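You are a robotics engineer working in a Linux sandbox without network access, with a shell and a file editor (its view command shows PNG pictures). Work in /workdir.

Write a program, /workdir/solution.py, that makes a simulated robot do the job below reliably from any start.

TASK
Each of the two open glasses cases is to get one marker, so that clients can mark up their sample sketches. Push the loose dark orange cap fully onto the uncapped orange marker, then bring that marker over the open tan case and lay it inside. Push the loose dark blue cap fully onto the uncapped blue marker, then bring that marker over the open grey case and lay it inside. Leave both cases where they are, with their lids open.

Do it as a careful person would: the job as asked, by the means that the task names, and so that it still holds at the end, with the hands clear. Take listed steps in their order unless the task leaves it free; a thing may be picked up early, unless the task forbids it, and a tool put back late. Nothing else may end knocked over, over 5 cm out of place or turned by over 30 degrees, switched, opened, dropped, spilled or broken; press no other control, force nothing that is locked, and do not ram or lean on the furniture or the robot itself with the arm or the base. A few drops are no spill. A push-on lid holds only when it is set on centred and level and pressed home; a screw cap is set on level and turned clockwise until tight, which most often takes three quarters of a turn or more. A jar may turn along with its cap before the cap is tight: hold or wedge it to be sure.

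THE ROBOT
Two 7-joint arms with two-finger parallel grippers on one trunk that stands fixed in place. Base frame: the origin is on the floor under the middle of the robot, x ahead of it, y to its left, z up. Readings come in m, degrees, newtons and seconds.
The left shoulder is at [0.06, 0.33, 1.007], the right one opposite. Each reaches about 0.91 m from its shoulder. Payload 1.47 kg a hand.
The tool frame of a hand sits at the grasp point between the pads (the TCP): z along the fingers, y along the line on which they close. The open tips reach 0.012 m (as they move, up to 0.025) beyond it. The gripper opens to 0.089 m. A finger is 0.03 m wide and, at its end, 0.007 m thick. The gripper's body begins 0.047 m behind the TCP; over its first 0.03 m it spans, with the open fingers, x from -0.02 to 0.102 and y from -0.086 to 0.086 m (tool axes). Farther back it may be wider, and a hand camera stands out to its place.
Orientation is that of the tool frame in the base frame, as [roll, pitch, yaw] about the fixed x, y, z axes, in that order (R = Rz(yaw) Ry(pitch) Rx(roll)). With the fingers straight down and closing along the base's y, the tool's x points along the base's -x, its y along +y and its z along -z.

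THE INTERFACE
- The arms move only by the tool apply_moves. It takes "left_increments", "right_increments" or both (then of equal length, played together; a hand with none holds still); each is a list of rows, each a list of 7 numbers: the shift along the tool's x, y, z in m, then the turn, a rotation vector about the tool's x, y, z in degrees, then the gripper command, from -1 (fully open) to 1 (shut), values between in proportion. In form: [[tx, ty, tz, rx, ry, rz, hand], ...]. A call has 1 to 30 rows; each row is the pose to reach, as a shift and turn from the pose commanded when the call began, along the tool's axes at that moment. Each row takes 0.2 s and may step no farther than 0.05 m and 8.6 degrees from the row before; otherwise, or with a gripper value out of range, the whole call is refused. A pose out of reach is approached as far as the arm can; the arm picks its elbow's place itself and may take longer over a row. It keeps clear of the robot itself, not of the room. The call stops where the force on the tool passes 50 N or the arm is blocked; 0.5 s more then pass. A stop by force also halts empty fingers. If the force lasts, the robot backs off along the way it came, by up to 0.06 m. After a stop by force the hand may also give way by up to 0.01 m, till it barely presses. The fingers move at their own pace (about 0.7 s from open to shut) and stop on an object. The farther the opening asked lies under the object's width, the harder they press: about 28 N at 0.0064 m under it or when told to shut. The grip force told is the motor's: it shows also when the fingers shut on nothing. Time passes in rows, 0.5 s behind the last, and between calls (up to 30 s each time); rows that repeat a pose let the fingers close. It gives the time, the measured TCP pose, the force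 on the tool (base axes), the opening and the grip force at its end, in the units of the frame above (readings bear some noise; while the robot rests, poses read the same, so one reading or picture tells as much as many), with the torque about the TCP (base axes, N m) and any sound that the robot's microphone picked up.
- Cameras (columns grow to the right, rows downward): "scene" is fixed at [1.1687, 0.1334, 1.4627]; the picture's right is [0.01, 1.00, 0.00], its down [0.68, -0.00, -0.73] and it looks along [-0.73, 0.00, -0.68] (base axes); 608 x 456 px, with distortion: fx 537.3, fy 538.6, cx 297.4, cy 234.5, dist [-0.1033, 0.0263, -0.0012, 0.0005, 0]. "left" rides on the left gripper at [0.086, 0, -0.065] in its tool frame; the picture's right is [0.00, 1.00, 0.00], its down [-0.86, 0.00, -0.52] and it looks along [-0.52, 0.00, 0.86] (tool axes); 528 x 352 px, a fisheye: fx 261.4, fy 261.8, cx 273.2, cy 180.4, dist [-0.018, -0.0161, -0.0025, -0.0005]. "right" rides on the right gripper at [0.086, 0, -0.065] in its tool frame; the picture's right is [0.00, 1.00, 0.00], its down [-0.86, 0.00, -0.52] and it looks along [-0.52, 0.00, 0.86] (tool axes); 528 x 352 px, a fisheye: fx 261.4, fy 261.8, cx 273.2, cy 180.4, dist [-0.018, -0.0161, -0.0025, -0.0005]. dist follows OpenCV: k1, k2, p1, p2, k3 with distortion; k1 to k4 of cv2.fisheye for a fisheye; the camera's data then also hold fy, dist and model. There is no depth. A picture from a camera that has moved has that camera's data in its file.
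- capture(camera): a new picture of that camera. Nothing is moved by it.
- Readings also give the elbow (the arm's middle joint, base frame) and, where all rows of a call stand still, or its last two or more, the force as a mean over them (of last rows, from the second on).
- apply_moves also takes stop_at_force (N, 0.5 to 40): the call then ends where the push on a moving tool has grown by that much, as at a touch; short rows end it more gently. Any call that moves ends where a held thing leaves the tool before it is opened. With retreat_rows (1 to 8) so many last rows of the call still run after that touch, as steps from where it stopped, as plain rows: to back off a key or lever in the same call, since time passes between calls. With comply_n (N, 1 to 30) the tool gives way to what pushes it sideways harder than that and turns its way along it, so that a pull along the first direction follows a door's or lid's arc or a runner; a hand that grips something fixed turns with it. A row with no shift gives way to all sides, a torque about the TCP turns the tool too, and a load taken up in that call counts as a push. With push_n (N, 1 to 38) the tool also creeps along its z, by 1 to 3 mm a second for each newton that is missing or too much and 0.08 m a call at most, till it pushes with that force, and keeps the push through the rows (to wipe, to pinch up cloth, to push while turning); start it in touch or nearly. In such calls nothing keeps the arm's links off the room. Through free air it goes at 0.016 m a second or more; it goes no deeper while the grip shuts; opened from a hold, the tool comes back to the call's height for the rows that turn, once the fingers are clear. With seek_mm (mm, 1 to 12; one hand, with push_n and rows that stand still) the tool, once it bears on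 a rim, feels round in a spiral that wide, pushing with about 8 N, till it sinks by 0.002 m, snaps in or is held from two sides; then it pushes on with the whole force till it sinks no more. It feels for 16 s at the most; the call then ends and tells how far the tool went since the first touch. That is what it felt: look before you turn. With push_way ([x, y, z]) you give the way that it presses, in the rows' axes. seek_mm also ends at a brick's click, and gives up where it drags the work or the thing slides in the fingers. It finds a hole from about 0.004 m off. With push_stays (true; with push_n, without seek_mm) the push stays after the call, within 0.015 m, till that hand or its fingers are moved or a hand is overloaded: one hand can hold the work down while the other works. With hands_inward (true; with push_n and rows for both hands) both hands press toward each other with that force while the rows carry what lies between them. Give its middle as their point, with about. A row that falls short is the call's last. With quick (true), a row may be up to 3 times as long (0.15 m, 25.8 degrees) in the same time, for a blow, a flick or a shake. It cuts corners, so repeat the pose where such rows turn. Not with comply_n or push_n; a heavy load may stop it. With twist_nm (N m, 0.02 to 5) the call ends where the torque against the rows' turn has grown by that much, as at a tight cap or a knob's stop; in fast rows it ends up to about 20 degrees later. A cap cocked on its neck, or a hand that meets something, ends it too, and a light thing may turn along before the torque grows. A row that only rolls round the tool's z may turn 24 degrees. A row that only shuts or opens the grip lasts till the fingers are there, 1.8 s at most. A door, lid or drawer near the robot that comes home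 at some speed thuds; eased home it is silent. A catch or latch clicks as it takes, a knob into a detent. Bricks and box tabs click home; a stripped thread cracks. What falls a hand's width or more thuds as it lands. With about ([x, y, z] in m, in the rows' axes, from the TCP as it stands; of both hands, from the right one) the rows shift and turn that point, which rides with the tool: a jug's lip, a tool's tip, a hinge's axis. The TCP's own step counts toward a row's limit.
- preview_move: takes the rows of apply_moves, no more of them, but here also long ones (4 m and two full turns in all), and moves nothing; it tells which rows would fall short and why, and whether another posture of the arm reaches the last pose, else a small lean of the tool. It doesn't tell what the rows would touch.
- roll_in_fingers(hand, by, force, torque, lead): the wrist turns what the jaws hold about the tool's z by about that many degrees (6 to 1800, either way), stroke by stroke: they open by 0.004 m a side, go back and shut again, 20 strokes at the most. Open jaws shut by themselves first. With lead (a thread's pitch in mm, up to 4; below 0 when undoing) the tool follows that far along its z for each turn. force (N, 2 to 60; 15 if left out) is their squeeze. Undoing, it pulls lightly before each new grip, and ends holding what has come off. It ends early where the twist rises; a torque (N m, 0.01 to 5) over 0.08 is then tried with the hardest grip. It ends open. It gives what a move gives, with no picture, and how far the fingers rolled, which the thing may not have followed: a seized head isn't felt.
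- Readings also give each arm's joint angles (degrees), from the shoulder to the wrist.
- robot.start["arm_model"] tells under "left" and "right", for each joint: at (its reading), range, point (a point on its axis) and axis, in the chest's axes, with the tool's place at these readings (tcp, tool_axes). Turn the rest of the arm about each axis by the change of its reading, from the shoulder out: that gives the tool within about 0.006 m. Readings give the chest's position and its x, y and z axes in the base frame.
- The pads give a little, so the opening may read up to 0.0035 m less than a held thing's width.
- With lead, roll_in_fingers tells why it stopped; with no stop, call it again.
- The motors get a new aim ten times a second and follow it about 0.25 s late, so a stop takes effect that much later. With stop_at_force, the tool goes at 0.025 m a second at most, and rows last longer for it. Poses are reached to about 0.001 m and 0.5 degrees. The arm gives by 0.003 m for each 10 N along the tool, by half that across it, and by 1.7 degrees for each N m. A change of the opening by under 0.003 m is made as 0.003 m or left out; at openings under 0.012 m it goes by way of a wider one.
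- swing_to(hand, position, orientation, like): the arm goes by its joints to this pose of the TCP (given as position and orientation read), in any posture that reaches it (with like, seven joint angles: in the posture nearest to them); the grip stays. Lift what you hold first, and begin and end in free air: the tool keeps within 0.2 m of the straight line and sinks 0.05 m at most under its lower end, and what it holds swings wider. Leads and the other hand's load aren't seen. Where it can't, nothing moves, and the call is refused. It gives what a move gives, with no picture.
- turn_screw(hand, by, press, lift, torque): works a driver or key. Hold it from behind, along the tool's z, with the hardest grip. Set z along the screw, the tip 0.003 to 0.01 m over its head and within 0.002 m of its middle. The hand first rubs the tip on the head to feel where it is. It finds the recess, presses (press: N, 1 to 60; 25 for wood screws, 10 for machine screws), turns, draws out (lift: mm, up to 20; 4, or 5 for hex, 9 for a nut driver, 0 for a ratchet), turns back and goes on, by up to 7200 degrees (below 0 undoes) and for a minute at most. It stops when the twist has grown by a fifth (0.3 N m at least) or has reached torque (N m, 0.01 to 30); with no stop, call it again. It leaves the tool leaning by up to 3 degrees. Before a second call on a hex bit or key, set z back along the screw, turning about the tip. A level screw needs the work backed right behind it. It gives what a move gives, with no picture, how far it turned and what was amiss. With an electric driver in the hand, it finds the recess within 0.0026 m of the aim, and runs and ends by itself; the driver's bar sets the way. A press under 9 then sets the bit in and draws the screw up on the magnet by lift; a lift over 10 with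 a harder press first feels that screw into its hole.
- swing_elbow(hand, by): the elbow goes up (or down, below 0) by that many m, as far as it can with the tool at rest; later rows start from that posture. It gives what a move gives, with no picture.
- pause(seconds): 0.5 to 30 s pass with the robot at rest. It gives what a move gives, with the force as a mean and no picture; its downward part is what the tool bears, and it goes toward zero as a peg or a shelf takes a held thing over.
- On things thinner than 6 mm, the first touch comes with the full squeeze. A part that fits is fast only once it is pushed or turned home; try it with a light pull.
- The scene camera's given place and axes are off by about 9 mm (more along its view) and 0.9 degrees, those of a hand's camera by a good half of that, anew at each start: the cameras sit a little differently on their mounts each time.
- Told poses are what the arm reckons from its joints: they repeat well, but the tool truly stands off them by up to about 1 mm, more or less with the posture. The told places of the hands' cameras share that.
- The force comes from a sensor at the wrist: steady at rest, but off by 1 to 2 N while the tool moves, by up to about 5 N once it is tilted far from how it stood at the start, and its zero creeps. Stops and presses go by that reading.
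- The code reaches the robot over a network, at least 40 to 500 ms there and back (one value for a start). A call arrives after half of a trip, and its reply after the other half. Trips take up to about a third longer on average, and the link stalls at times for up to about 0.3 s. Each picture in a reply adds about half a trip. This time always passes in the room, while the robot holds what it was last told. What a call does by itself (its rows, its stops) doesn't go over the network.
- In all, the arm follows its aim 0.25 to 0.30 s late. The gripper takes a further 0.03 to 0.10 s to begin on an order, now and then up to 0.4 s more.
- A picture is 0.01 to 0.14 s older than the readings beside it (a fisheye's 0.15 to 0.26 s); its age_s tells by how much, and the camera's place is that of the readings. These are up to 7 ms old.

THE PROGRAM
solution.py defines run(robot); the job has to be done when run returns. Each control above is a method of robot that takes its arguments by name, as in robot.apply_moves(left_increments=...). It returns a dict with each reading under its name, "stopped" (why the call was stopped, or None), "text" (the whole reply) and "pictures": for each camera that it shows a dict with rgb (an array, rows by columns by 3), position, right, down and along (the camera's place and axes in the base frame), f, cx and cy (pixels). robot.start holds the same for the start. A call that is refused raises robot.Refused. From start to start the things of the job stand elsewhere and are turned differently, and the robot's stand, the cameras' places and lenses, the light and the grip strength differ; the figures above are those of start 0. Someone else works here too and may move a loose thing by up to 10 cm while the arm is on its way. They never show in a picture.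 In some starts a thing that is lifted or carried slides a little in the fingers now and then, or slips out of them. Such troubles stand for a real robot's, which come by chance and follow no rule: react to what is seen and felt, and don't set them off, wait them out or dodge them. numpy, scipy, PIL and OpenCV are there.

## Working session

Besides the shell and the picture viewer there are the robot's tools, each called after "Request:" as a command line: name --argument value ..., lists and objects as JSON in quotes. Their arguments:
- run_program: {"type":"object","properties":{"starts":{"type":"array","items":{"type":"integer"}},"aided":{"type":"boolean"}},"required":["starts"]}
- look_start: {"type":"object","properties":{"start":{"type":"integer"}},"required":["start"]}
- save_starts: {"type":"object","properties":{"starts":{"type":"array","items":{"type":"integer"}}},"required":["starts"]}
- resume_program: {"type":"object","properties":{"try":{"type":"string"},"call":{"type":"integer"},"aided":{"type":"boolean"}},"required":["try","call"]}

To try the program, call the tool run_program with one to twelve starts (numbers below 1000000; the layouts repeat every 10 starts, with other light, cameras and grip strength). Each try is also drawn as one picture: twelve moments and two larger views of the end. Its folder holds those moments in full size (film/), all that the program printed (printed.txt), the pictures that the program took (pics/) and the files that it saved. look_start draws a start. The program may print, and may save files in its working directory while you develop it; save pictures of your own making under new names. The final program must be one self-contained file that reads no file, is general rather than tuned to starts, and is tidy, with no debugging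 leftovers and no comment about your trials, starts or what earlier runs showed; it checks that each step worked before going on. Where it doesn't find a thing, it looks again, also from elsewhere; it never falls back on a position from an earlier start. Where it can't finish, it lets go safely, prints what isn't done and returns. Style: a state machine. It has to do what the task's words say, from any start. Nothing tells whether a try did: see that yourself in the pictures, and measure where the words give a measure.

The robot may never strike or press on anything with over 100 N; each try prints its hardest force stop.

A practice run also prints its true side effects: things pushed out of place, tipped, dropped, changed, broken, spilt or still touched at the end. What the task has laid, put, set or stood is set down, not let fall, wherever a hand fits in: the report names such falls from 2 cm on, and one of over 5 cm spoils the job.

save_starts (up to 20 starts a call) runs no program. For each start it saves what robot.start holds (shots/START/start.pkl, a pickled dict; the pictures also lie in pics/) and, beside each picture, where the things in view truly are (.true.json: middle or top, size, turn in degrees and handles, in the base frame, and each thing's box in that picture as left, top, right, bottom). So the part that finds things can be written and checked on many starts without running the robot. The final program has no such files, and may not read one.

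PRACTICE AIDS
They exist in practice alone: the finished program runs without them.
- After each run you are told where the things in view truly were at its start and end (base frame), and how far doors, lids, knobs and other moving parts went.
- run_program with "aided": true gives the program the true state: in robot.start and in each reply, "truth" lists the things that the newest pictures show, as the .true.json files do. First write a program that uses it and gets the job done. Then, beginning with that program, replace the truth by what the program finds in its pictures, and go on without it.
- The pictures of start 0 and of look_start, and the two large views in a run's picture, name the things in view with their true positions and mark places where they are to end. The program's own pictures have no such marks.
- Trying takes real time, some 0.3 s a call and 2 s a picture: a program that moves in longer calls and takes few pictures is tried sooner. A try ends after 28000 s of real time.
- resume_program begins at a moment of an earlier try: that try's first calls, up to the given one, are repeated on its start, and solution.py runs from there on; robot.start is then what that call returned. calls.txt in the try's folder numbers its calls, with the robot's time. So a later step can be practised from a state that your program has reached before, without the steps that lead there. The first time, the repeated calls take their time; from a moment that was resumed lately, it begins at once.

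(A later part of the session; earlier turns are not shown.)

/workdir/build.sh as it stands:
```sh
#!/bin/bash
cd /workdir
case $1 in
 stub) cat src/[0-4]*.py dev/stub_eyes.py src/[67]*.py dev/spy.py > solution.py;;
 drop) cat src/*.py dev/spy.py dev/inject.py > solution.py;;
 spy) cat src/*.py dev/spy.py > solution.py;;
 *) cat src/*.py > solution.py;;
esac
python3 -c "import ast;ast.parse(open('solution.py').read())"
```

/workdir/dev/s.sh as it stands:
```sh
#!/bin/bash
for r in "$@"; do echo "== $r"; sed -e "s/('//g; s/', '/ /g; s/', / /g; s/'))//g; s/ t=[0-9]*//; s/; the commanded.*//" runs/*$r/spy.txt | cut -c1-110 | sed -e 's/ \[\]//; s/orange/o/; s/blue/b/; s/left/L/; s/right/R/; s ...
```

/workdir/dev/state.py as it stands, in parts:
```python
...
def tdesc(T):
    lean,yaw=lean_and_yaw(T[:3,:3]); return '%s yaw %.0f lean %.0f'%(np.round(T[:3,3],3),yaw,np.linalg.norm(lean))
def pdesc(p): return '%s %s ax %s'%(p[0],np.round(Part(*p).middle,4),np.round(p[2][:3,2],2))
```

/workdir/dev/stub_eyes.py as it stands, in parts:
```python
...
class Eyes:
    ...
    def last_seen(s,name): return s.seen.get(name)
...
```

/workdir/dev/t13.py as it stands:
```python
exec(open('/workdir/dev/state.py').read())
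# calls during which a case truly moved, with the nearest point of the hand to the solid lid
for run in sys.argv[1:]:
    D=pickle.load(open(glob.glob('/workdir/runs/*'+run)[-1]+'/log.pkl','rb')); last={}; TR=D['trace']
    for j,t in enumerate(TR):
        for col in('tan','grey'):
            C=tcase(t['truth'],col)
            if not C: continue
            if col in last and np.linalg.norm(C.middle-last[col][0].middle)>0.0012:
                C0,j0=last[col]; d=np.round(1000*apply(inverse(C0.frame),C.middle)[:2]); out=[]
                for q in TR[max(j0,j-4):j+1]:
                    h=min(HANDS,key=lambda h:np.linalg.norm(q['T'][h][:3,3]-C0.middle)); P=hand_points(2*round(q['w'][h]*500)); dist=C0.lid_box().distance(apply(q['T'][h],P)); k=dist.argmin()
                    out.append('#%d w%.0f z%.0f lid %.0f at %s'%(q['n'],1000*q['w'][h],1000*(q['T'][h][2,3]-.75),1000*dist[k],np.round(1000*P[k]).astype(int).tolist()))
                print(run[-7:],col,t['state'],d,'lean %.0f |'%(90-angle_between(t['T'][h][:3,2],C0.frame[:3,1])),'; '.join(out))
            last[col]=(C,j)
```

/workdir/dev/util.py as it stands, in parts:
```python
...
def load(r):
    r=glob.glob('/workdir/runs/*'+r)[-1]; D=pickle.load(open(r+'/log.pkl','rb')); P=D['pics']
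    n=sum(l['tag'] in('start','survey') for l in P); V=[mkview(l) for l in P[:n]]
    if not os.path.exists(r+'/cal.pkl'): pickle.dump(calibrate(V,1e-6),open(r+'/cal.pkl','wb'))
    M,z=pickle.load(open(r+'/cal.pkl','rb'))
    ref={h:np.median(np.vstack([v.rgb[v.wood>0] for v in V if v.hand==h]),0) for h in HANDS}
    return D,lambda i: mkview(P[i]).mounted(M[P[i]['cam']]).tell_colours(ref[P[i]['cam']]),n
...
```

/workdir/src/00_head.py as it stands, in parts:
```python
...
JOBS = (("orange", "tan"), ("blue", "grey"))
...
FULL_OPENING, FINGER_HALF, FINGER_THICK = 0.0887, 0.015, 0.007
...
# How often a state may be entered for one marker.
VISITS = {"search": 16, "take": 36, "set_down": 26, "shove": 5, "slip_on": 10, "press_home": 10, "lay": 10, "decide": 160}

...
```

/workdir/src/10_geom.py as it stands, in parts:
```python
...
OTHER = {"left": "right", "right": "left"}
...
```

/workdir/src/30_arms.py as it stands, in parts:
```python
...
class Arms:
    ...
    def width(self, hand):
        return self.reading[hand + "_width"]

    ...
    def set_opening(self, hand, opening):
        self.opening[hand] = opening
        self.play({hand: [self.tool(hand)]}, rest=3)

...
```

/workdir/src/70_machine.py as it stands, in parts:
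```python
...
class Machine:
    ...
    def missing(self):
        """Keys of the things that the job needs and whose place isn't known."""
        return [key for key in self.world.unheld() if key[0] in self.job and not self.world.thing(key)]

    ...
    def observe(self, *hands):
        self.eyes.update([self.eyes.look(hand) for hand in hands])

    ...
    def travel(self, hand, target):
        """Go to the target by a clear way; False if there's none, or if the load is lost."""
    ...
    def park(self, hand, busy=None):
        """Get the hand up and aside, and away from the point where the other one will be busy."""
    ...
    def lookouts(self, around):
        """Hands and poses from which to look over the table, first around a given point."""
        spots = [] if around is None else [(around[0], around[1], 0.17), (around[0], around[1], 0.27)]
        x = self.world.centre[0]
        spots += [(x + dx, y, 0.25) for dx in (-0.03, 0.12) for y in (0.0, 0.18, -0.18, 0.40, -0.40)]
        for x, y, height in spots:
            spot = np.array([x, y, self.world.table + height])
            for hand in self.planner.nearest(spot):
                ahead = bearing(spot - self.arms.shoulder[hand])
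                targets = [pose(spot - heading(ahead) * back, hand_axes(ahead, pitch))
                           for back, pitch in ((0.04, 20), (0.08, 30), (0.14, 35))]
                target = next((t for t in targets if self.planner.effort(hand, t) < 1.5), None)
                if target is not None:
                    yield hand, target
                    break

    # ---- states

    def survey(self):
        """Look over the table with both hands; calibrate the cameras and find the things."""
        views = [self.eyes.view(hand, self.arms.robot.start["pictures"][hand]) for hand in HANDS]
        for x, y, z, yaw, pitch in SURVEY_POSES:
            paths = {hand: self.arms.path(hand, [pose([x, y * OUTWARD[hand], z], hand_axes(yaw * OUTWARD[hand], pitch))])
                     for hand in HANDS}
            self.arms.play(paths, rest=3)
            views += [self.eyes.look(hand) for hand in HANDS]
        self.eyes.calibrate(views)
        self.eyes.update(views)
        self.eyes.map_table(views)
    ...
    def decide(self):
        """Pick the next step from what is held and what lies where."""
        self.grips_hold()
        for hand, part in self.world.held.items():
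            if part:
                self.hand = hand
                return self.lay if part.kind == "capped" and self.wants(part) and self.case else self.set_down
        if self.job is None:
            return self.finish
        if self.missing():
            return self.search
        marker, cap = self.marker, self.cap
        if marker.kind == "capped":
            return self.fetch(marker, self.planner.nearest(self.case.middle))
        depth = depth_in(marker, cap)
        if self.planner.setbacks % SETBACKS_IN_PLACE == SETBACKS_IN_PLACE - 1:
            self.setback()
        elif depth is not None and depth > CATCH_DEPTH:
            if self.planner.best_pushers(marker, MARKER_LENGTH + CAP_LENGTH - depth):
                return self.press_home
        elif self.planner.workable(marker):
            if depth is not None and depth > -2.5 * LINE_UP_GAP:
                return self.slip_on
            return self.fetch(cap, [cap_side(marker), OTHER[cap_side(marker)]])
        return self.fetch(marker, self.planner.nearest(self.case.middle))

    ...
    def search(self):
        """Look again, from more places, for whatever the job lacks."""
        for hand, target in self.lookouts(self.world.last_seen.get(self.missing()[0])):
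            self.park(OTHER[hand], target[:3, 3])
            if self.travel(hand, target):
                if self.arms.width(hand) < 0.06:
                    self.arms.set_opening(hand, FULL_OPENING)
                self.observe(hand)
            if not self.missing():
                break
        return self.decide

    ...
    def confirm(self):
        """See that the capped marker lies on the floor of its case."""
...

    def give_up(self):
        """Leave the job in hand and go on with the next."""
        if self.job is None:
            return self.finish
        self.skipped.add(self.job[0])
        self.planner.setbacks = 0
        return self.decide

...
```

Request:
run_program --starts '[54,55,56,57,58,59]' --aided true

```text
start 54: the program ran to its end; ended at 601 s after 322 calls; force stops 0; side effects: none; picture: runs/019_start54/film.png
truly, at the start (base frame, m): carrot orange marker middle [0.695, -0.03, 0.758], turned -90.0 degrees; tan case top [0.577, 0.305, 0.752], turned 152.0 degrees; harbour blue marker middle [0.625, -0.08, 0.758], turned -90.0 degrees; grey case top [0.54, -0.221, 0.752], turned -90.0 degrees; tan case lid middle [0.548, 0.251, 0.808], turned to 100.0 degrees (shut 0.0, open 100.0); tan glasses case middle [0.577, 0.305, 0.761], turned 152.0 degrees; harbour blue marker cap middle [0.58, 0.06, 0.769], turned -90.0 degrees; grey case lid middle [0.601, -0.221, 0.808], turned to 100.0 degrees (shut 0.0, open 100.0); grey glasses case middle [0.54, -0.221, 0.761], turned -90.0 degrees; carrot orange marker cap middle [0.68, 0.05, 0.769], turned -90.0 degrees
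truly, at the end (base frame, m): carrot orange marker middle [0.572, 0.306, 0.76], turned -118.0 degrees; tan case top [0.577, 0.305, 0.752], turned 152.0 degrees; harbour blue marker middle [0.537, -0.225, 0.76], turned 0.0 degrees; tan case lid middle [0.548, 0.251, 0.808], turned to 100.0 degrees (shut 0.0, open 100.0); grey case lid middle [0.601, -0.221, 0.808], turned to 100.0 degrees (shut 0.0, open 100.0); carrot orange marker cap middle [0.628, 0.276, 0.76], turned 65.0 degrees; tan glasses case middle [0.577, 0.305, 0.761], turned 152.0 degrees; grey glasses case middle [0.54, -0.221, 0.761], turned -90.0 degrees; harbour blue marker cap middle [0.538, -0.161, 0.76], turned 0.0 degrees; eraser middle [0.83, -0.31, 0.756], turned -20.0 degrees; caliper slide middle [0.827, -0.417, 0.753], slid to 0.0 (shut 0.0, open 0.15); caliper middle [0.824, -0.484, 0.752], turned -90.0 degrees; black felt pen cap middle [0.886, -0.162, 0.757], turned -120.0 degrees; sunglasses sketch middle [1.018, 0.286, 0.75], its own corners [[0.844, 0.318, 0.75], [0.943, 0.126, 0.75], [1.191, 0.254, 0.75], [1.092, 0.446, 0.75]], 100% lying open; blank sheet middle [0.884, 0.632, 0.75], its own corners [[0.854, 0.806, 0.75], [0.708, 0.647, 0.75], [0.913, 0.458, 0.75], [1.06, 0.617, 0.75]], 100% lying open
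truly, parts that move: tan case lid turns from 0 (shut) to 100 (open) degrees: 100 at the start, 100 to 100 on the way, 100 at the end; grey case lid turns from 0 (shut) to 100 (open) degrees: 100 at the start, 100 to 100 on the way, 100 at the end; caliper slide slides from 0 (shut) to 150 (open) mm: 0 at the start, 0 to 0 on the way, 0 at the end; ruler roller turns from 0 (shut) to 360 (open) degrees: 0.1 at the start, 0.1 to 0.1 on the way, 0.1 at the end
{'The blue cap slipped out of the le': 1, 'Both markers are capped and lie in': 1}

start 55: the program ran to its end; ended at 578 s after 316 calls; force stops 0; side effects: none; picture: runs/019_start55/film.png
truly, at the start (base frame, m): carrot orange marker middle [0.645, -0.03, 0.758], turned -90.0 degrees; tan case top [0.557, 0.189, 0.752], turned 12.0 degrees; harbour blue marker middle [0.575, -0.08, 0.758], turned -90.0 degrees; grey case top [0.501, -0.255, 0.752], turned -2.0 degrees; grey case lid middle [0.503, -0.194, 0.808], turned to 100.0 degrees (shut 0.0, open 100.0); tan case lid middle [0.544, 0.249, 0.808], turned to 100.0 degrees (shut 0.0, open 100.0); harbour blue marker cap middle [0.53, 0.06, 0.769], turned -90.0 degrees; tan glasses case middle [0.557, 0.189, 0.761], turned 12.0 degrees; grey glasses case middle [0.501, -0.255, 0.761], turned -2.0 degrees; carrot orange marker cap middle [0.63, 0.05, 0.769], turned -90.0 degrees
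truly, at the end (base frame, m): carrot orange marker middle [0.553, 0.186, 0.76], turned -77.0 degrees; tan case top [0.557, 0.189, 0.752], turned 12.0 degrees; harbour blue marker middle [0.497, -0.257, 0.76], turned -92.0 degrees; grey case top [0.501, -0.255, 0.752], turned -2.0 degrees; tan case lid middle [0.544, 0.249, 0.808], turned to 100.0 degrees (shut 0.0, open 100.0); harbour blue marker cap middle [0.561, -0.259, 0.76], turned 88.0 degrees; grey case lid middle [0.503, -0.194, 0.808], turned to 100.0 degrees (shut 0.0, open 100.0); grey glasses case middle [0.501, -0.255, 0.761], turned -2.0 degrees; carrot orange marker cap middle [0.615, 0.2, 0.76], turned -77.0 degrees; tan glasses case middle [0.557, 0.189, 0.761], turned 12.0 degrees; eraser middle [0.78, -0.31, 0.756], turned -20.0 degrees; caliper slide middle [0.777, -0.417, 0.753], slid to 0.0 (shut 0.0, open 0.15); caliper middle [0.774, -0.484, 0.752], turned -90.0 degrees; black felt pen cap middle [0.836, -0.162, 0.757], turned -120.0 degrees; sunglasses sketch middle [0.968, 0.286, 0.75], its own corners [[0.794, 0.318, 0.75], [0.893, 0.126, 0.75], [1.141, 0.254, 0.75], [1.042, 0.446, 0.75]], 100% lying open; blank sheet middle [0.834, 0.632, 0.75], its own corners [[0.804, 0.806, 0.75], [0.658, 0.647, 0.75], [0.863, 0.458, 0.75], [1.01, 0.617, 0.75]], 100% lying open
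truly, parts that move: grey case lid turns from 0 (shut) to 100 (open) degrees: 100 at the start, 100 to 100 on the way, 100 at the end; tan case lid turns from 0 (shut) to 100 (open) degrees: 100 at the start, 100 to 100 on the way, 100 at the end; caliper slide slides from 0 (shut) to 150 (open) mm: 0 at the start, 0 to 0 on the way, 0 at the end; ruler roller turns from 0 (shut) to 360 (open) degrees: 0.1 at the start, 0.1 to 0.1 on the way, 0.1 at the end
{'Both markers are capped and lie in': 1}

start 56: the program ran to its end; ended at 568 s after 313 calls; force stops 0; side effects: none; picture: runs/019_start56/film.png
truly, at the start (base frame, m): carrot orange marker middle [0.695, 0.02, 0.758], turned -90.0 degrees; tan case top [0.523, 0.247, 0.752], turned 16.0 degrees; harbour blue marker middle [0.625, -0.03, 0.758], turned -90.0 degrees; grey case top [0.604, -0.196, 0.752], turned 3.0 degrees; grey case lid middle [0.601, -0.135, 0.808], turned to 100.0 degrees (shut 0.0, open 100.0); tan case lid middle [0.506, 0.306, 0.808], turned to 100.0 degrees (shut 0.0, open 100.0); tan glasses case middle [0.523, 0.247, 0.761], turned 16.0 degrees; grey glasses case middle [0.604, -0.196, 0.761], turned 3.0 degrees; harbour blue marker cap middle [0.58, 0.11, 0.769], turned -90.0 degrees; carrot orange marker cap middle [0.68, 0.1, 0.769], turned -90.0 degrees
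truly, at the end (base frame, m): carrot orange marker middle [0.52, 0.244, 0.76], turned -74.0 degrees; tan case top [0.523, 0.247, 0.752], turned 16.0 degrees; harbour blue marker middle [0.6, -0.198, 0.76], turned -87.0 degrees; grey case top [0.604, -0.196, 0.752], turned 3.0 degrees; tan case lid middle [0.506, 0.306, 0.808], turned to 100.0 degrees (shut 0.0, open 100.0); carrot orange marker cap middle [0.581, 0.261, 0.76], turned -74.0 degrees; tan glasses case middle [0.523, 0.247, 0.761], turned 16.0 degrees; grey glasses case middle [0.604, -0.196, 0.761], turned 3.0 degrees; harbour blue marker cap middle [0.663, -0.194, 0.76], turned -98.0 degrees; grey case lid middle [0.6, -0.135, 0.808], turned to 100.0 degrees (shut 0.0, open 100.0); caliper slide middle [0.827, -0.367, 0.753], slid to 0.0 (shut 0.0, open 0.15); eraser middle [0.83, -0.26, 0.756], turned -20.0 degrees; caliper middle [0.824, -0.434, 0.752], turned -90.0 degrees; black felt pen cap middle [0.886, -0.112, 0.757], turned -120.0 degrees; lens cloth middle [0.97, -0.5, 0.75], its own corners [[0.89, -0.431, 0.75], [0.9, -0.58, 0.75], [1.05, -0.57, 0.75], [1.04, -0.42, 0.75]], 100% lying open; sunglasses sketch middle [1.018, 0.336, 0.75], its own corners [[0.844, 0.368, 0.75], [0.943, 0.176, 0.75], [1.191, 0.304, 0.75], [1.092, 0.496, 0.75]], 100% lying open
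truly, parts that move: grey case lid turns from 0 (shut) to 100 (open) degrees: 100 at the start, 100 to 100 on the way, 100 at the end; tan case lid turns from 0 (shut) to 100 (open) degrees: 100 at the start, 100 to 100 on the way, 100 at the end; caliper slide slides from 0 (shut) to 150 (open) mm: 0 at the start, 0 to 0 on the way, 0 at the end; ruler roller turns from 0 (shut) to 360 (open) degrees: 0.1 at the start, 0.1 to 0.1 on the way, 0.1 at the end
{'Both markers are capped and lie in': 1}

start 57: the program ran to its end; ended at 513 s after 307 calls; force stops 0; side effects: none; picture: runs/019_start57/film.png
truly, at the start (base frame, m): carrot orange marker middle [0.645, 0.02, 0.758], turned -90.0 degrees; tan case top [0.642, 0.174, 0.752], turned -11.0 degrees; harbour blue marker middle [0.575, -0.03, 0.758], turned -90.0 degrees; grey case top [0.497, -0.247, 0.752], turned -120.0 degrees; tan case lid middle [0.654, 0.234, 0.808], turned to 100.0 degrees (shut 0.0, open 100.0); harbour blue marker cap middle [0.53, 0.11, 0.769], turned -90.0 degrees; grey case lid middle [0.55, -0.277, 0.808], turned to 100.0 degrees (shut 0.0, open 100.0); tan glasses case middle [0.642, 0.174, 0.761], turned -11.0 degrees; grey glasses case middle [0.497, -0.247, 0.761], turned -120.0 degrees; carrot orange marker cap middle [0.63, 0.1, 0.769], turned -90.0 degrees; eraser middle [0.78, -0.26, 0.756], turned -20.0 degrees
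truly, at the end (base frame, m): carrot orange marker middle [0.637, 0.17, 0.76], turned -101.0 degrees; tan case top [0.642, 0.174, 0.752], turned -11.0 degrees; harbour blue marker middle [0.494, -0.247, 0.76], turned -29.0 degrees; grey case lid middle [0.551, -0.275, 0.808], turned to 100.0 degrees (shut 0.0, open 100.0); tan case lid middle [0.654, 0.234, 0.808], turned to 100.0 degrees (shut 0.0, open 100.0); grey glasses case middle [0.498, -0.245, 0.761], turned -120.0 degrees; harbour blue marker cap middle [0.525, -0.191, 0.76], turned -29.0 degrees; tan glasses case middle [0.642, 0.174, 0.761], turned -11.0 degrees; carrot orange marker cap middle [0.7, 0.157, 0.76], turned 79.0 degrees; caliper slide middle [0.777, -0.367, 0.753], slid to 0.0 (shut 0.0, open 0.15); eraser middle [0.78, -0.26, 0.756], turned -20.0 degrees; caliper middle [0.774, -0.434, 0.752], turned -90.0 degrees; black felt pen cap middle [0.836, -0.112, 0.757], turned -120.0 degrees; sunglasses sketch middle [0.968, 0.336, 0.75], its own corners [[0.794, 0.368, 0.75], [0.893, 0.176, 0.75], [1.141, 0.304, 0.75], [1.042, 0.496, 0.75]], 100% lying open
truly, parts that move: tan case lid turns from 0 (shut) to 100 (open) degrees: 100 at the start, 100 to 100 on the way, 100 at the end; grey case lid turns from 0 (shut) to 100 (open) degrees: 100 at the start, 100 to 100 on the way, 100 at the end; caliper slide slides from 0 (shut) to 150 (open) mm: 0 at the start, 0 to 0 on the way, 0 at the end; ruler roller turns from 0 (shut) to 360 (open) degrees: 0.1 at the start, 0.1 to 0.1 on the way, 0.1 at the end
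{'Both markers are capped and lie in': 1}

start 58: the program ran to its end; ended at 537 s after 306 calls; force stops 0; side effects: none; picture: runs/019_start58/film.png
truly, at the start (base frame, m): carrot orange marker middle [0.595, -0.03, 0.758], turned -90.0 degrees; tan case top [0.423, 0.247, 0.752], turned 53.0 degrees; harbour blue marker middle [0.525, -0.08, 0.758], turned -90.0 degrees; grey case top [0.421, -0.281, 0.752], turned -102.0 degrees; tan case lid middle [0.374, 0.283, 0.808], turned to 100.0 degrees (shut 0.0, open 100.0); grey case lid middle [0.481, -0.293, 0.808], turned to 100.0 degrees (shut 0.0, open 100.0); tan glasses case middle [0.423, 0.247, 0.761], turned 53.0 degrees; harbour blue marker cap middle [0.48, 0.06, 0.769], turned -90.0 degrees; grey glasses case middle [0.421, -0.281, 0.761], turned -102.0 degrees; carrot orange marker cap middle [0.58, 0.05, 0.769], turned -90.0 degrees
truly, at the end (base frame, m): carrot orange marker middle [0.42, 0.244, 0.76], turned -37.0 degrees; tan case top [0.423, 0.246, 0.752], turned 53.0 degrees; harbour blue marker middle [0.422, -0.278, 0.76], turned 168.0 degrees; grey case top [0.421, -0.281, 0.752], turned -102.0 degrees; grey case lid middle [0.481, -0.293, 0.808], turned to 100.0 degrees (shut 0.0, open 100.0); carrot orange marker cap middle [0.458, 0.294, 0.76], turned -82.0 degrees; tan case lid middle [0.374, 0.283, 0.808], turned to 100.0 degrees (shut 0.0, open 100.0); grey glasses case middle [0.421, -0.281, 0.761], turned -102.0 degrees; harbour blue marker cap middle [0.409, -0.34, 0.76], turned 168.0 degrees; tan glasses case middle [0.423, 0.246, 0.761], turned 53.0 degrees; eraser middle [0.73, -0.31, 0.756], turned -20.0 degrees; caliper slide middle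 [0.727, -0.417, 0.753], slid to 0.0 (shut 0.0, open 0.15); caliper middle [0.724, -0.484, 0.752], turned -90.0 degrees; black felt pen cap middle [0.786, -0.162, 0.757], turned -120.0 degrees; sunglasses sketch middle [0.918, 0.286, 0.75], its own corners [[0.744, 0.318, 0.75], [0.843, 0.126, 0.75], [1.091, 0.254, 0.75], [0.992, 0.446, 0.75]], 100% lying open
truly, parts that move: tan case lid turns from 0 (shut) to 100 (open) degrees: 100 at the start, 100 to 100 on the way, 100 at the end; grey case lid turns from 0 (shut) to 100 (open) degrees: 100 at the start, 100 to 100 on the way, 100 at the end; caliper slide slides from 0 (shut) to 150 (open) mm: 0 at the start, 0 to 0 on the way, 0 at the end; ruler roller turns from 0 (shut) to 360 (open) degrees: 0.1 at the start, 0.1 to 0.1 on the way, 0.1 at the end
{'Both markers are capped and lie in': 1}

start 59: the program ran to its end; ended at 560 s after 354 calls; force stops 0; side effects: none; picture: runs/019_start59/film.png
truly, at the start (base frame, m): carrot orange marker middle [0.645, -0.03, 0.758], turned -90.0 degrees; tan case top [0.643, 0.296, 0.752], turned 100.0 degrees; harbour blue marker middle [0.575, -0.08, 0.758], turned -90.0 degrees; grey case top [0.615, -0.292, 0.752], turned -174.0 degrees; grey case lid middle [0.622, -0.353, 0.808], turned to 100.0 degrees (shut 0.0, open 100.0); grey glasses case middle [0.615, -0.292, 0.761], turned -174.0 degrees; harbour blue marker cap middle [0.53, 0.06, 0.769], turned -90.0 degrees; tan case lid middle [0.583, 0.285, 0.808], turned to 100.0 degrees (shut 0.0, open 100.0); carrot orange marker cap middle [0.63, 0.05, 0.769], turned -90.0 degrees; eraser middle [0.78, -0.31, 0.756], turned -20.0 degrees; black felt pen cap middle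 [0.836, -0.162, 0.757], turned -120.0 degrees; tan glasses case middle [0.643, 0.296, 0.761], turned 100.0 degrees; caliper slide middle [0.777, -0.417, 0.753], slid to 0.0 (shut 0.0, open 0.15); caliper middle [0.774, -0.484, 0.752], turned -90.0 degrees
truly, at the end (base frame, m): carrot orange marker middle [0.645, 0.293, 0.76], turned 11.0 degrees; tan case top [0.643, 0.296, 0.752], turned 101.0 degrees; harbour blue marker middle [0.612, -0.291, 0.76], turned 96.0 degrees; grey case top [0.615, -0.292, 0.752], turned -174.0 degrees; tan case lid middle [0.583, 0.285, 0.808], turned to 100.0 degrees (shut 0.0, open 100.0); grey case lid middle [0.622, -0.353, 0.808], turned to 100.0 degrees (shut 0.0, open 100.0); grey glasses case middle [0.615, -0.292, 0.761], turned -174.0 degrees; carrot orange marker cap middle [0.633, 0.356, 0.76], turned 11.0 degrees; tan glasses case middle [0.643, 0.296, 0.761], turned 101.0 degrees; harbour blue marker cap middle [0.675, -0.284, 0.76], turned -81.0 degrees; eraser middle [0.78, -0.31, 0.756], turned -20.0 degrees; caliper slide middle [0.777, -0.417, 0.753], slid to 0.0 (shut 0.0, open 0.15); caliper middle [0.774, -0.484, 0.752], turned -90.0 degrees; black felt pen cap middle [0.836, -0.162, 0.757], turned -120.0 degrees; sunglasses sketch middle [0.968, 0.286, 0.75], its own corners [[0.794, 0.318, 0.75], [0.893, 0.126, 0.75], [1.141, 0.254, 0.75], [1.042, 0.446, 0.75]], 100% lying open; blank sheet middle [0.834, 0.632, 0.75], its own corners [[0.804, 0.806, 0.75], [0.658, 0.647, 0.75], [0.863, 0.458, 0.75], [1.01, 0.617, 0.75]], 100% lying open
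truly, parts that move: grey case lid turns from 0 (shut) to 100 (open) degrees: 100 at the start, 100 to 100 on the way, 100 at the end; tan case lid turns from 0 (shut) to 100 (open) degrees: 100 at the start, 100 to 100 on the way, 100 at the end; caliper slide slides from 0 (shut) to 150 (open) mm: 0 at the start, 0 to 0 on the way, 0 at the end; ruler roller turns from 0 (shut) to 360 (open) degrees: 0.1 at the start, 0.1 to 0.1 on the way, 0.1 at the end
{'Both markers are capped and lie in': 1}
```

```bash
cd /workdir && export OMP_NUM_THREADS=1 OPENBLAS_NUM_THREADS=1 && python3 dev/t13.py 019_start54 019_start55 019_start56 019_start57 019_start58 019_start59; dev/s.sh 019_start54 019_start55 019_start56 019_start57 019_start58 019_start59
```

```text
start57 grey finish [-2. -0.] lean -0 | #301 w15 z75 lid 24 at [14, 51, -37]; #302 w15 z31 lid 11 at [-14, 51, -37]; #303 w26 z31 lid 6 at [-14, 56, -37]; #304 w26 z91 lid 28 at [11, 27, 18]; #307 w26 z160 lid 40 at [-15, -20, 25]
== 019_start54
9 take L o m;24 sd;34 take L o cap;46 sd;56 take L o cap;66 sd;75 slip_on;100 press;134 take L o m;147 lay;158 take R b m;170 sd;180 take L b cap;195 sd;204 take L b cap;216 sd;The b cap slipped out of the L hand.;220 search;224 take L b cap;235 sd;244 slip_on;266 press;296 take R b m;308 lay;
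== 019_start55
9 take L o m;16 take L o m;24 sd;34 take R o cap;46 sd;55 take R o cap;67 sd;76 slip_on;104 press;139 take L o m;153 lay;164 take R b m;177 sd;186 take L b cap;200 sd;209 take L b cap;222 sd;232 slip_on;256 press;289 take R b m;303 lay;
== 019_start56
9 take L o m;23 sd;33 take L o cap;44 sd;53 take L o cap;65 sd;74 slip_on; cpu 10.2 slip_on;99 press;134 take L o m;146 lay;156 take R b m;168 take R b m;177 sd;186 take L b cap;199 sd;209 take L b cap;221 sd;230 slip_on;256 press;287 take R b m;300 lay;
== 019_start57
9 take L o m;22 sd;31 take R o cap;45 sd;55 take R o cap;67 sd;76 slip_on; cpu 12.2 slip_on;100 press;136 take L o m;149 lay;159 take R b m;172 sd;181 take L b cap;195 sd;204 take L b cap;214 sd;223 slip_on;250 press;284 take R b m;295 lay;
== 019_start58
9 take L o m;22 sd;31 take L o cap;42 sd;52 take L o cap;64 sd;73 slip_on;98 press;135 take L o m;147 lay;161 take R b m;174 sd;183 take L b cap;196 sd;205 take L b cap;217 sd;226 slip_on;250 press;280 take R b m;291 lay;
== 019_start59
9 take L o m;21 sd;30 take L o cap;39 sd;48 take L o cap;59 sd;68 slip_on;93 press;131 take L o m;145 lay;155 take R b m;169 sd;179 take L b cap;194 sd;203 take L b cap;215 sd;225 slip_on;236 search;243 take L b cap;257 sd;266 slip_on;293 press;324 take R b m;339 lay;
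```

View /workdir/runs/019_start59/film.png

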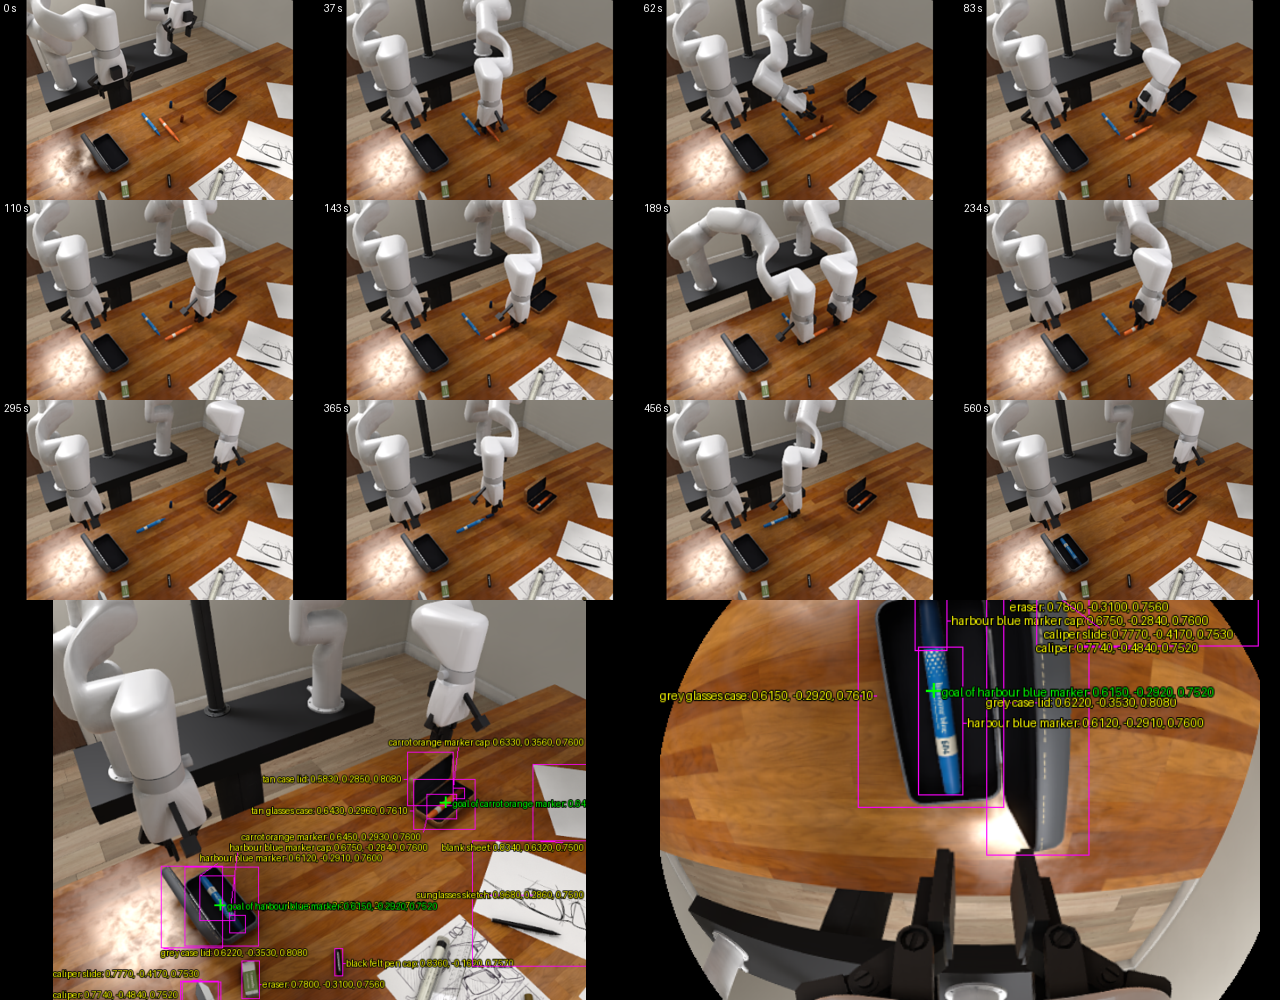

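```bash
cd /workdir && export OMP_NUM_THREADS=1 OPENBLAS_NUM_THREADS=1 && cat dev/anom.py; python3 dev/anom.py 019_start59 019_start54 2>&1 | tail -30; cat runs/019_start59/spy.txt | tail -20; ls runs/019_start59
```

```text
exec(open('/workdir/dev/state.py').read())
for run in sys.argv[1:]:
    D=pickle.load(open(glob.glob('/workdir/runs/*'+run)[-1]+'/log.pkl','rb')); out=[]; last={}
    for i,l in enumerate(D['pics']):
        nx=[t for t in D['trace'] if t['n']>l['n']]
        if l['tag'] in('start','survey') or not nx: continue
        b=nx[0]['belief']; held={(p[1],'cap' if p[0]=='cap' else 'marker') for p in [*b['held'].values(),*l['belief']['held'].values()] if p}
        for key in KEYS:
            th=(Case(key[0],b['cases'][key[0]]) if key[0] in b['cases'] else None) if key[1]=='case' else (Part(*b['loose'][key]) if key in b['loose'] else None)
            if key in held: continue
            capped=any(p and p[0]=='capped' and p[1]==key[0] for p in [*b['loose'].values(),*b['held'].values()])
            if key[1]=='cap' and capped: continue
            if th is None: s='lost'
            else:
                e=err(l,key,th); s='%.0f'%np.linalg.norm(e) if np.linalg.norm(e)>5 else ''
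                if np.isnan(e[0]): continue
            if s!=last.get(key,''): out.append('%d#%d %s%s:%s'%(i,l['n'],key[0][0],key[1][:3],s or 'ok'))
            last[key]=s
    print(run,'; '.join(out))
019_start59 54#229 bmar:lost; 57#243 bmar:ok
019_start54 
#145 t=234 lay 
#155 t=250 confirm 
#155 t=250 take right blue marker  
#169 t=274 set_down 
#179 t=287 take left blue cap  
#194 t=313 set_down 
#203 t=326 take left blue cap  
#215 t=351 set_down 
#225 t=362 slip_on 
#236 t=378 search 
#243 t=391 take left blue cap  
#257 t=415 set_down 
#266 t=424 slip_on 
#293 t=460 press_home 
   #315  snap []
#324 t=510 take right blue marker  
#339 t=539 lay 
#351 t=556 confirm 
#351 t=556 finish 
Both markers are capped and lie in their cases.
calls.txt
film
film.png
log.pkl
pics
printed.txt
solution.py
spy.txt
```

```bash
cd /workdir && export OMP_NUM_THREADS=1 OPENBLAS_NUM_THREADS=1 && cat dev/show.py; cat dev/replay.py; python3 - <<'E'
exec(open('/workdir/dev/state.py').read())
D=pickle.load(open('/workdir/runs/019_start59/log.pkl','rb'))
for i in range(51,59):
    l=D['pics'][i]; print(i,l['n'],l['tag'],l['cam'],tdesc(l['T'][l['cam']]),[(t['name'],np.round(t.get('middle',t.get('top')),4).tolist()) for t in l['truth'] if 'blue' in t['name']], pdesc(l['belief']['loose'][('blue','marker')]) if ('blue','marker') in l['belief']['loose'] else None)
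E
python3 dev/show.py 3 019_start59:53,54,55,56,57,58
```

```text
exec(open('dev/util.py').read())
ims=[]
for a in sys.argv[2:]:
    r,idx=a.split(':'); D=pickle.load(open(glob.glob('runs/*'+r)[-1]+'/log.pkl','rb'))
    for i in idx.split(','):
        l=D['pics'][int(i)]; im=np.ascontiguousarray(l['pic']['rgb'][...,::-1]); cv2.putText(im,'%s %s %s #%d'%(r,i,l['tag'],l['n']),(5,15),0,0.45,(0,255,0)); ims.append(im)
cv2.imwrite('dev/a.png',grid(ims,int(sys.argv[1])))
exec(open('dev/util.py').read()); exec(open('dev/truthparts.py').read())
# replay a log's pictures through Eyes; grasps and releases are taken from the logged belief
for r in sys.argv[1:]:
    r,_,top=r.partition(':'); D,get,n=load(r); P=D['pics'][:int(top or 70)]; w=World(); w.table=0.75; A=FakeArms(P[n-1]); E=Eyes(A,w); t0=time.time(); out=[]; errs=[]
    last={t['name']:t for q in P[:n] for t in q['truth']}; state={}
    for i in range(n-1,len(P)):
        l=A.l=P[i]; last.update({t['name']:t for t in l['truth']}); B=l['belief']; V=[get(j) for j in range(n)] if i<n else [get(i)]
        for h in HANDS:
            p=B['held'][h] and Part(*B['held'][h])
            if p and not w.held[h]:
                q=w.loose.pop(World.key(p),None); w.held[h]=p
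            if w.held[h] and not p:
                k=World.key(w.held[h]); w.held[h]=None
                if k in B['loose']: w.loose[k]=Part(*B['loose'][k])
        for k,p in B['loose'].items():
            if p[0]=='capped' and k[0] not in w.capped:
                w.capped.add(k[0]); w.loose.pop((k[0],'cap'),None); w.loose[k]=replace(w.loose[k],kind='capped') if k in w.loose else Part(*p)
        h=l['cam']
        if w.held[h] and l['w'][h]>0.009:
            b=w.held[h]; E.regrip(h,V[0]); a=w.held[h]
            if a is not b: out.append('%d grip %s %s->%s'%(i,a.kind,*(np.round(err(dict(truth=list(last.values())),World.key(a),x.moved(l['T'][h]))).astype(int) for x in(b,a))))
        before={k:w.thing(k) for k in w.unheld()}; E.update(V)
        for k in w.unheld():
            th=w.thing(k)
            if th is None: s='none'
            elif th is before[k]: continue
            else:
                e=np.linalg.norm(err(dict(truth=list(last.values())),k,th)); errs.append(e); s='off %.0f'%e if e>3.5 else 'ok'
                if before[k] is not None and k[1]!='case' and before[k].axis@th.axis<0: s+=' flipped'
            if s!=state.get(k,'ok'): out.append('%d %s %s %s'%(i,k[0][0],k[1],s))
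            state[k]=s
    print(r,'%.1fs/pic'%((time.time()-t0)/len(P)),'err',np.round(np.nanpercentile(errs,[50,90]),1),'; '.join(out))Traceback (most recent call last):
  File "<stdin>", line 4, in <module>
    return _wrapfunc(a, 'round', decimals=decimals, out=out)
    return _wrapit(obj, method, *args, **kwds)
    result = getattr(arr, method)(*args, **kwds)
TypeError: unsupported operand type(s) for *: 'NoneType' and 'float'
```

```bash
cd /workdir && export OMP_NUM_THREADS=1 OPENBLAS_NUM_THREADS=1 && cat dev/util.py dev/truthparts.py; python3 - <<'E'
exec(open('/workdir/dev/state.py').read())
D=pickle.load(open('/workdir/runs/019_start59/log.pkl','rb'))
for i in range(51,59):
    l=D['pics'][i]; B=l['belief']; print(i,l['n'],l['tag'],l['cam'],tdesc(l['T'][l['cam']]), pdesc(B['loose'][('blue','marker')]) if ('blue','marker') in B['loose'] else None)
    print('     ',[ (t['name'],{k:v for k,v in t.items() if k in('middle','pos','position','centre','center')}) for t in l['truth'] if 'blue' in t['name']])
print([t for t in D['pics'][54]['truth'] if 'blue' in t['name']])
E
```

```text
import glob,pickle,sys,time,os
exec(''.join(open(f).read() for f in sorted(glob.glob('/workdir/src/*.py'))))
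np.set_printoptions(precision=4, suppress=True, linewidth=200)
def mkview(l):
    bl=[b.moved(l['T'][h]) for h in HANDS for b in (gripper_boxes(l['w'][h]) if h==l['cam'] else hand_boxes(l['w'][h]))]
    return View(l['pic'],l['cam'],l['T'][l['cam']],bl)
def canvas(v,k=2): return np.ascontiguousarray(cv2.resize(v.rgb[...,::-1],None,fx=k,fy=k,interpolation=cv2.INTER_CUBIC))
def dots(im,v,P,k=2,col=(0,255,0),px=False):
    for u in (P if px else v.project(P)):
        cv2.circle(im,tuple(int(round(x)) for x in (u+0.5)*k-0.5),0 if k<2 else 1,col,-1)
def wire(im,v,b,k=2,col=(0,255,0)):
    C=np.array(list(itertools.product((-1,1),repeat=3)))
    for i in range(8):
        for j in range(i):
            if abs(C[i]-C[j]).sum()==2:
                P=apply(b.frame,np.linspace(C[i],C[j],12)*b.half)
                cv2.polylines(im,[((v.project(P)+0.5)*k*16).astype(np.int32)],False,col,1,cv2.LINE_AA,4)
def tcase(truth,col,z=0.75):
    t=[x for x in truth if x['name']==col+' case']
    if not t: return None
    t=t[0]; return Case(col,pose([*t['top'][:2],z],turn([0,0,t['yaw']])))
def grid(ims,n):
    ims=list(ims)
    while len(ims)%n: ims.append(np.zeros_like(ims[0]))
    return np.vstack([np.hstack(ims[i:i+n]) for i in range(0,len(ims),n)])

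def load(r):
    r=glob.glob('/workdir/runs/*'+r)[-1]; D=pickle.load(open(r+'/log.pkl','rb')); P=D['pics']
    n=sum(l['tag'] in('start','survey') for l in P); V=[mkview(l) for l in P[:n]]
    if not os.path.exists(r+'/cal.pkl'): pickle.dump(calibrate(V,1e-6),open(r+'/cal.pkl','wb'))
    M,z=pickle.load(open(r+'/cal.pkl','rb'))
    ref={h:np.median(np.vstack([v.rgb[v.wood>0] for v in V if v.hand==h]),0) for h in HANDS}
    return D,lambda i: mkview(P[i]).mounted(M[P[i]['cam']]).tell_colours(ref[P[i]['cam']]),n
def canvas(v,k=2): return np.ascontiguousarray(cv2.resize(v.rgb[...,::-1].astype(np.uint8),None,fx=k,fy=k,interpolation=cv2.INTER_CUBIC))
NAMES={'orange':'carrot orange marker','blue':'harbour blue marker'}
def truth_things(l):
    """things from the truth (centres) and the stub's belief (axes)"""
    tr={t['name']:t for t in l['truth']}; out={}
    for c in('tan','grey'):
        if c+' case' in tr: out[c,'case']=tcase(l['truth'],c)
    B=l['belief'] or dict(held={},loose={})
    held={(p[1],'cap' if p[0]=='cap' else 'marker'):h for h,p in B['held'].items() if p}
    for c,n in NAMES.items():
        m,k=tr.get(n),tr.get(n+' cap')
        capped=m and k and np.linalg.norm(np.subtract(m['centre'],k['centre']))<0.0645 and abs(m['centre'][2]-k['centre'][2])<0.011 and k['tilt']>20
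        bel=B['loose'].get((c,'marker')) or next((p for p in B['held'].values() if p and p[1]==c and p[0]!='cap'),None)
        if bel and bel[0]=='capped' and not k: continue
        for kind,t in(('marker',m),('cap',k)):
            if not t or (c,kind) in held or (capped and (kind=='cap')) or (kind=='cap' and bel and bel[0]=='capped'): continue
            ax=UP if t['tilt']<20 else heading(t['yaw']+90)
            old=B['loose'].get((c,kind))
            if old and t['tilt']>20 and old[2][:3,2]@ax<-0.7: ax=-ax
            if capped: ax=unit(np.subtract(k['centre'],m['centre']))
            out[c,kind]=Part('capped' if capped else kind,c,pose(np.array(t['centre'])-ax*LENGTH[kind]/2,axes_from(ax,[0,1,0])))
    return out,{h:Part(*p) for h,p in B['held'].items() if p}
def draw(im,v,th,boxes,k=2,col=(0,255,0)):
    e=measure(th,[v],boxes,1)
    if e is None: return
    for u,r in zip(v.project(e.points),e.response.max(1)):
        cv2.circle(im,tuple(int(round(x*16)) for x in (u+0.5)*k-0.5),14,col if r>0.4 else (255,0,255),-1,cv2.LINE_AA,4)
class FakeArms:
    def __init__(s,l): s.l=l
    def tool(s,h): return s.l['T'][h]
    def width(s,h): return s.l['w'][h]
def tmid(l,key,capped):
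    tr={t['name']:t for t in l['truth']}
    if key[1]=='case':
        t=tr.get(key[0]+' case'); return t and np.array([*t['top'][:2],0.75])
    t=tr.get(NAMES[key[0]]+(' cap' if key[1]=='cap' else ''))
    return t and np.array(t['centre'])
def err(l,key,th):
    t=tmid(l,key,False)
    if t is None: return np.full(3,np.nan)
    return 1000*((th.middle if key[1]!='marker' else th.at(0.075))-t)
KEYS=[('tan','case'),('grey','case'),('orange','marker'),('blue','marker'),('orange','cap'),('blue','cap')]
51 216 set_down left [0.535 0.063 0.822] yaw -92 lean 0 marker [ 0.5804 -0.0801  0.7576] ax [-0.  1.  0.]
      [('harbour blue marker', {'centre': [0.581, -0.079, 0.758]}), ('harbour blue marker cap', {'centre': [0.535, 0.059, 0.803]})]
52 220 set_down left [0.58  0.025 0.797] yaw -90 lean 2 marker [ 0.5804 -0.0801  0.7576] ax [-0.  1.  0.]
      [('harbour blue marker', {'centre': [0.581, -0.079, 0.758]}), ('harbour blue marker cap', {'centre': [0.579, 0.021, 0.778]})]
53 225 set_down left [0.58  0.026 0.822] yaw -89 lean 2 marker [ 0.5804 -0.0801  0.7576] ax [-0.  1.  0.]
      [('harbour blue marker', {'centre': [0.581, -0.079, 0.758]}), ('harbour blue marker cap', {'centre': [0.579, 0.022, 0.757]})]
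54 229 slip_on left [0.579 0.026 0.822] yaw -91 lean 0 marker [ 0.5809 -0.0805  0.7576] ax [-0.01  1.    0.  ]
      [('harbour blue marker', {'centre': [0.526, -0.11, 0.758]}), ('harbour blue marker cap', {'centre': [0.579, 0.022, 0.757]})]
55 232 slip_on left [0.579 0.026 0.776] yaw -91 lean 0 None
      [('harbour blue marker', {'centre': [0.526, -0.11, 0.758]}), ('harbour blue marker cap', {'centre': [0.579, 0.022, 0.757]})]
56 236 slip_on left [0.579 0.026 0.821] yaw -91 lean 0 None
      [('harbour blue marker', {'centre': [0.526, -0.11, 0.758]}), ('harbour blue marker cap', {'centre': [0.579, 0.022, 0.757]})]
57 243 search right [ 0.546 -0.098  0.92 ] yaw 25 lean 20 None
      [('harbour blue marker', {'centre': [0.526, -0.11, 0.758]}), ('harbour blue marker cap', {'centre': [0.579, 0.022, 0.757]})]
58 250 take left [0.581 0.027 0.819] yaw -91 lean 0 marker [ 0.5259 -0.1101  0.7576] ax [0.06 1.   0.  ]
      [('harbour blue marker', {'centre': [0.526, -0.11, 0.758]}), ('harbour blue marker cap', {'centre': [0.579, 0.022, 0.757]})]
[{'name': 'harbour blue marker', 'centre': [0.526, -0.11, 0.758], 'size': [0.015, 0.015, 0.15], 'yaw': 176.0, 'tilt': 90, 'foot_top_z': [0.748, 0.768]}, {'name': 'harbour blue marker cap', 'centre': [0.579, 0.022, 0.757], 'size': [0.015, 0.015, 0.039], 'yaw': 171.0, 'tilt': 92, 'foot_top_z': [0.748, 0.767]}]
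```

View /workdir/dev/a.png

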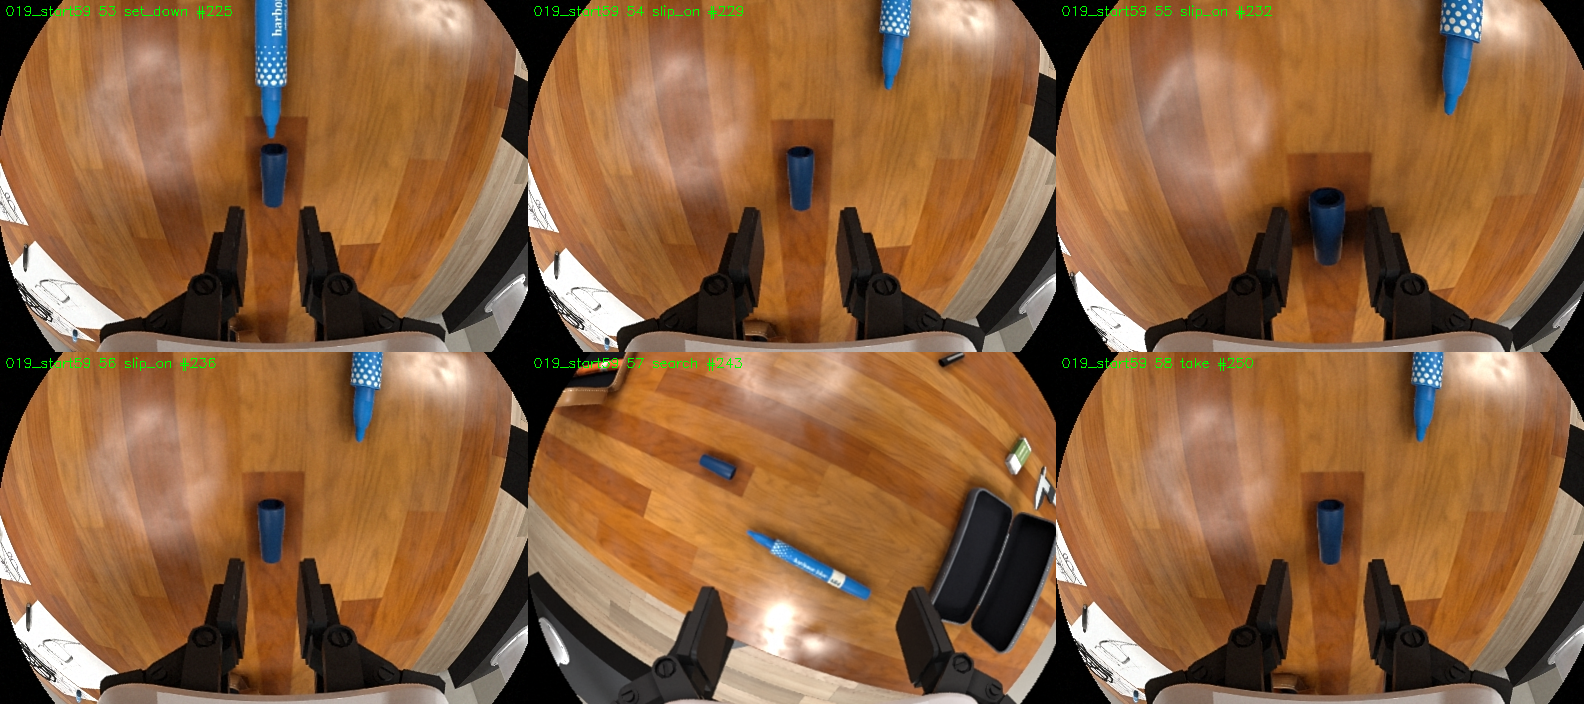

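```bash
cd /workdir && export OMP_NUM_THREADS=1 OPENBLAS_NUM_THREADS=1 && cp -r src src_bak3 && python3 - <<'E'
p='src/70_machine.py'; s=open(p).read()
def rep(a,b):
    global s
    assert s.count(a)==1,a
    s=s.replace(a,b)
rep('''                    yield hand, target
                    break

    # ---- states
''','''                    yield hand, target
                    break

    def look_from(self, hand, target):
        """Take a picture from a lookout, with the fingers out of the way; False if the hand can't get there."""
        self.park(OTHER[hand], target[:3, 3])
        if not self.travel(hand, target):
            return False
        if self.arms.width(hand) < 0.06:
            self.arms.set_opening(hand, FULL_OPENING)
        self.observe(hand)
        return True

    # ---- states
''')
rep('''        for hand, target in self.lookouts(self.world.last_seen.get(self.missing()[0])):
            self.park(OTHER[hand], target[:3, 3])
            if self.travel(hand, target):
                if self.arms.width(hand) < 0.06:
                    self.arms.set_opening(hand, FULL_OPENING)
                self.observe(hand)
            if not self.missing():
                break
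''','''        for hand, target in self.lookouts(self.world.last_seen.get(self.missing()[0])):
            if self.look_from(hand, target) and not self.missing():
                break
''')
rep('''        if self.job is None:
            return self.finish
        if self.missing():''','''        if self.job is None:
            return self.review
        if self.missing():''')
rep('''    def give_up(self):''','''    def review(self):
        """Look into the filled cases once more; a job that doesn't hold any more is taken up again."""
        for colour, case in JOBS:
            if colour in self.done:
                for hand, target in self.lookouts(self.world.last_seen[case, "case"]):
                    if self.look_from(hand, target):
                        break
                self.done.discard(colour)
                self.confirm()
                if colour not in self.done:
                    return self.decide
        return self.finish

    def give_up(self):''')
open(p,'w').write(s)
p='src/00_head.py'; s=open(p).read()
rep('''VISITS = {"search": 16, "take": 36, "set_down": 26, "shove": 5, "slip_on": 10, "press_home": 10, "lay": 10, "decide": 160}''',
'''VISITS = {"decide": 160, "search": 16, "take": 36, "shove": 5, "set_down": 26,
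          "slip_on": 10, "press_home": 10, "lay": 10, "review": 4}''')
open(p,'w').write(s)
E
./build.sh; awk 'length>120 {print FILENAME": "FNR": "length}' src/*.py
```

```text
src/00_head.py: 67: 123
src/00_head.py: 68: 124
src/20_shapes.py: 129: 133
src/40_view.py: 73: 122
src/40_view.py: 148: 122
src/40_view.py: 158: 126
src/45_fit.py: 127: 124
src/45_fit.py: 134: 124
src/50_eyes.py: 95: 124
src/50_eyes.py: 198: 125
src/50_eyes.py: 240: 121
src/50_eyes.py: 255: 134
src/60_plan.py: 176: 125
src/60_plan.py: 243: 139
src/60_plan.py: 267: 126
src/60_plan.py: 270: 122
src/60_plan.py: 302: 122
src/60_plan.py: 329: 123
src/60_plan.py: 384: 122
src/60_plan.py: 420: 132
src/70_machine.py: 69: 121
src/70_machine.py: 103: 124
src/70_machine.py: 186: 121
src/70_machine.py: 376: 122
```

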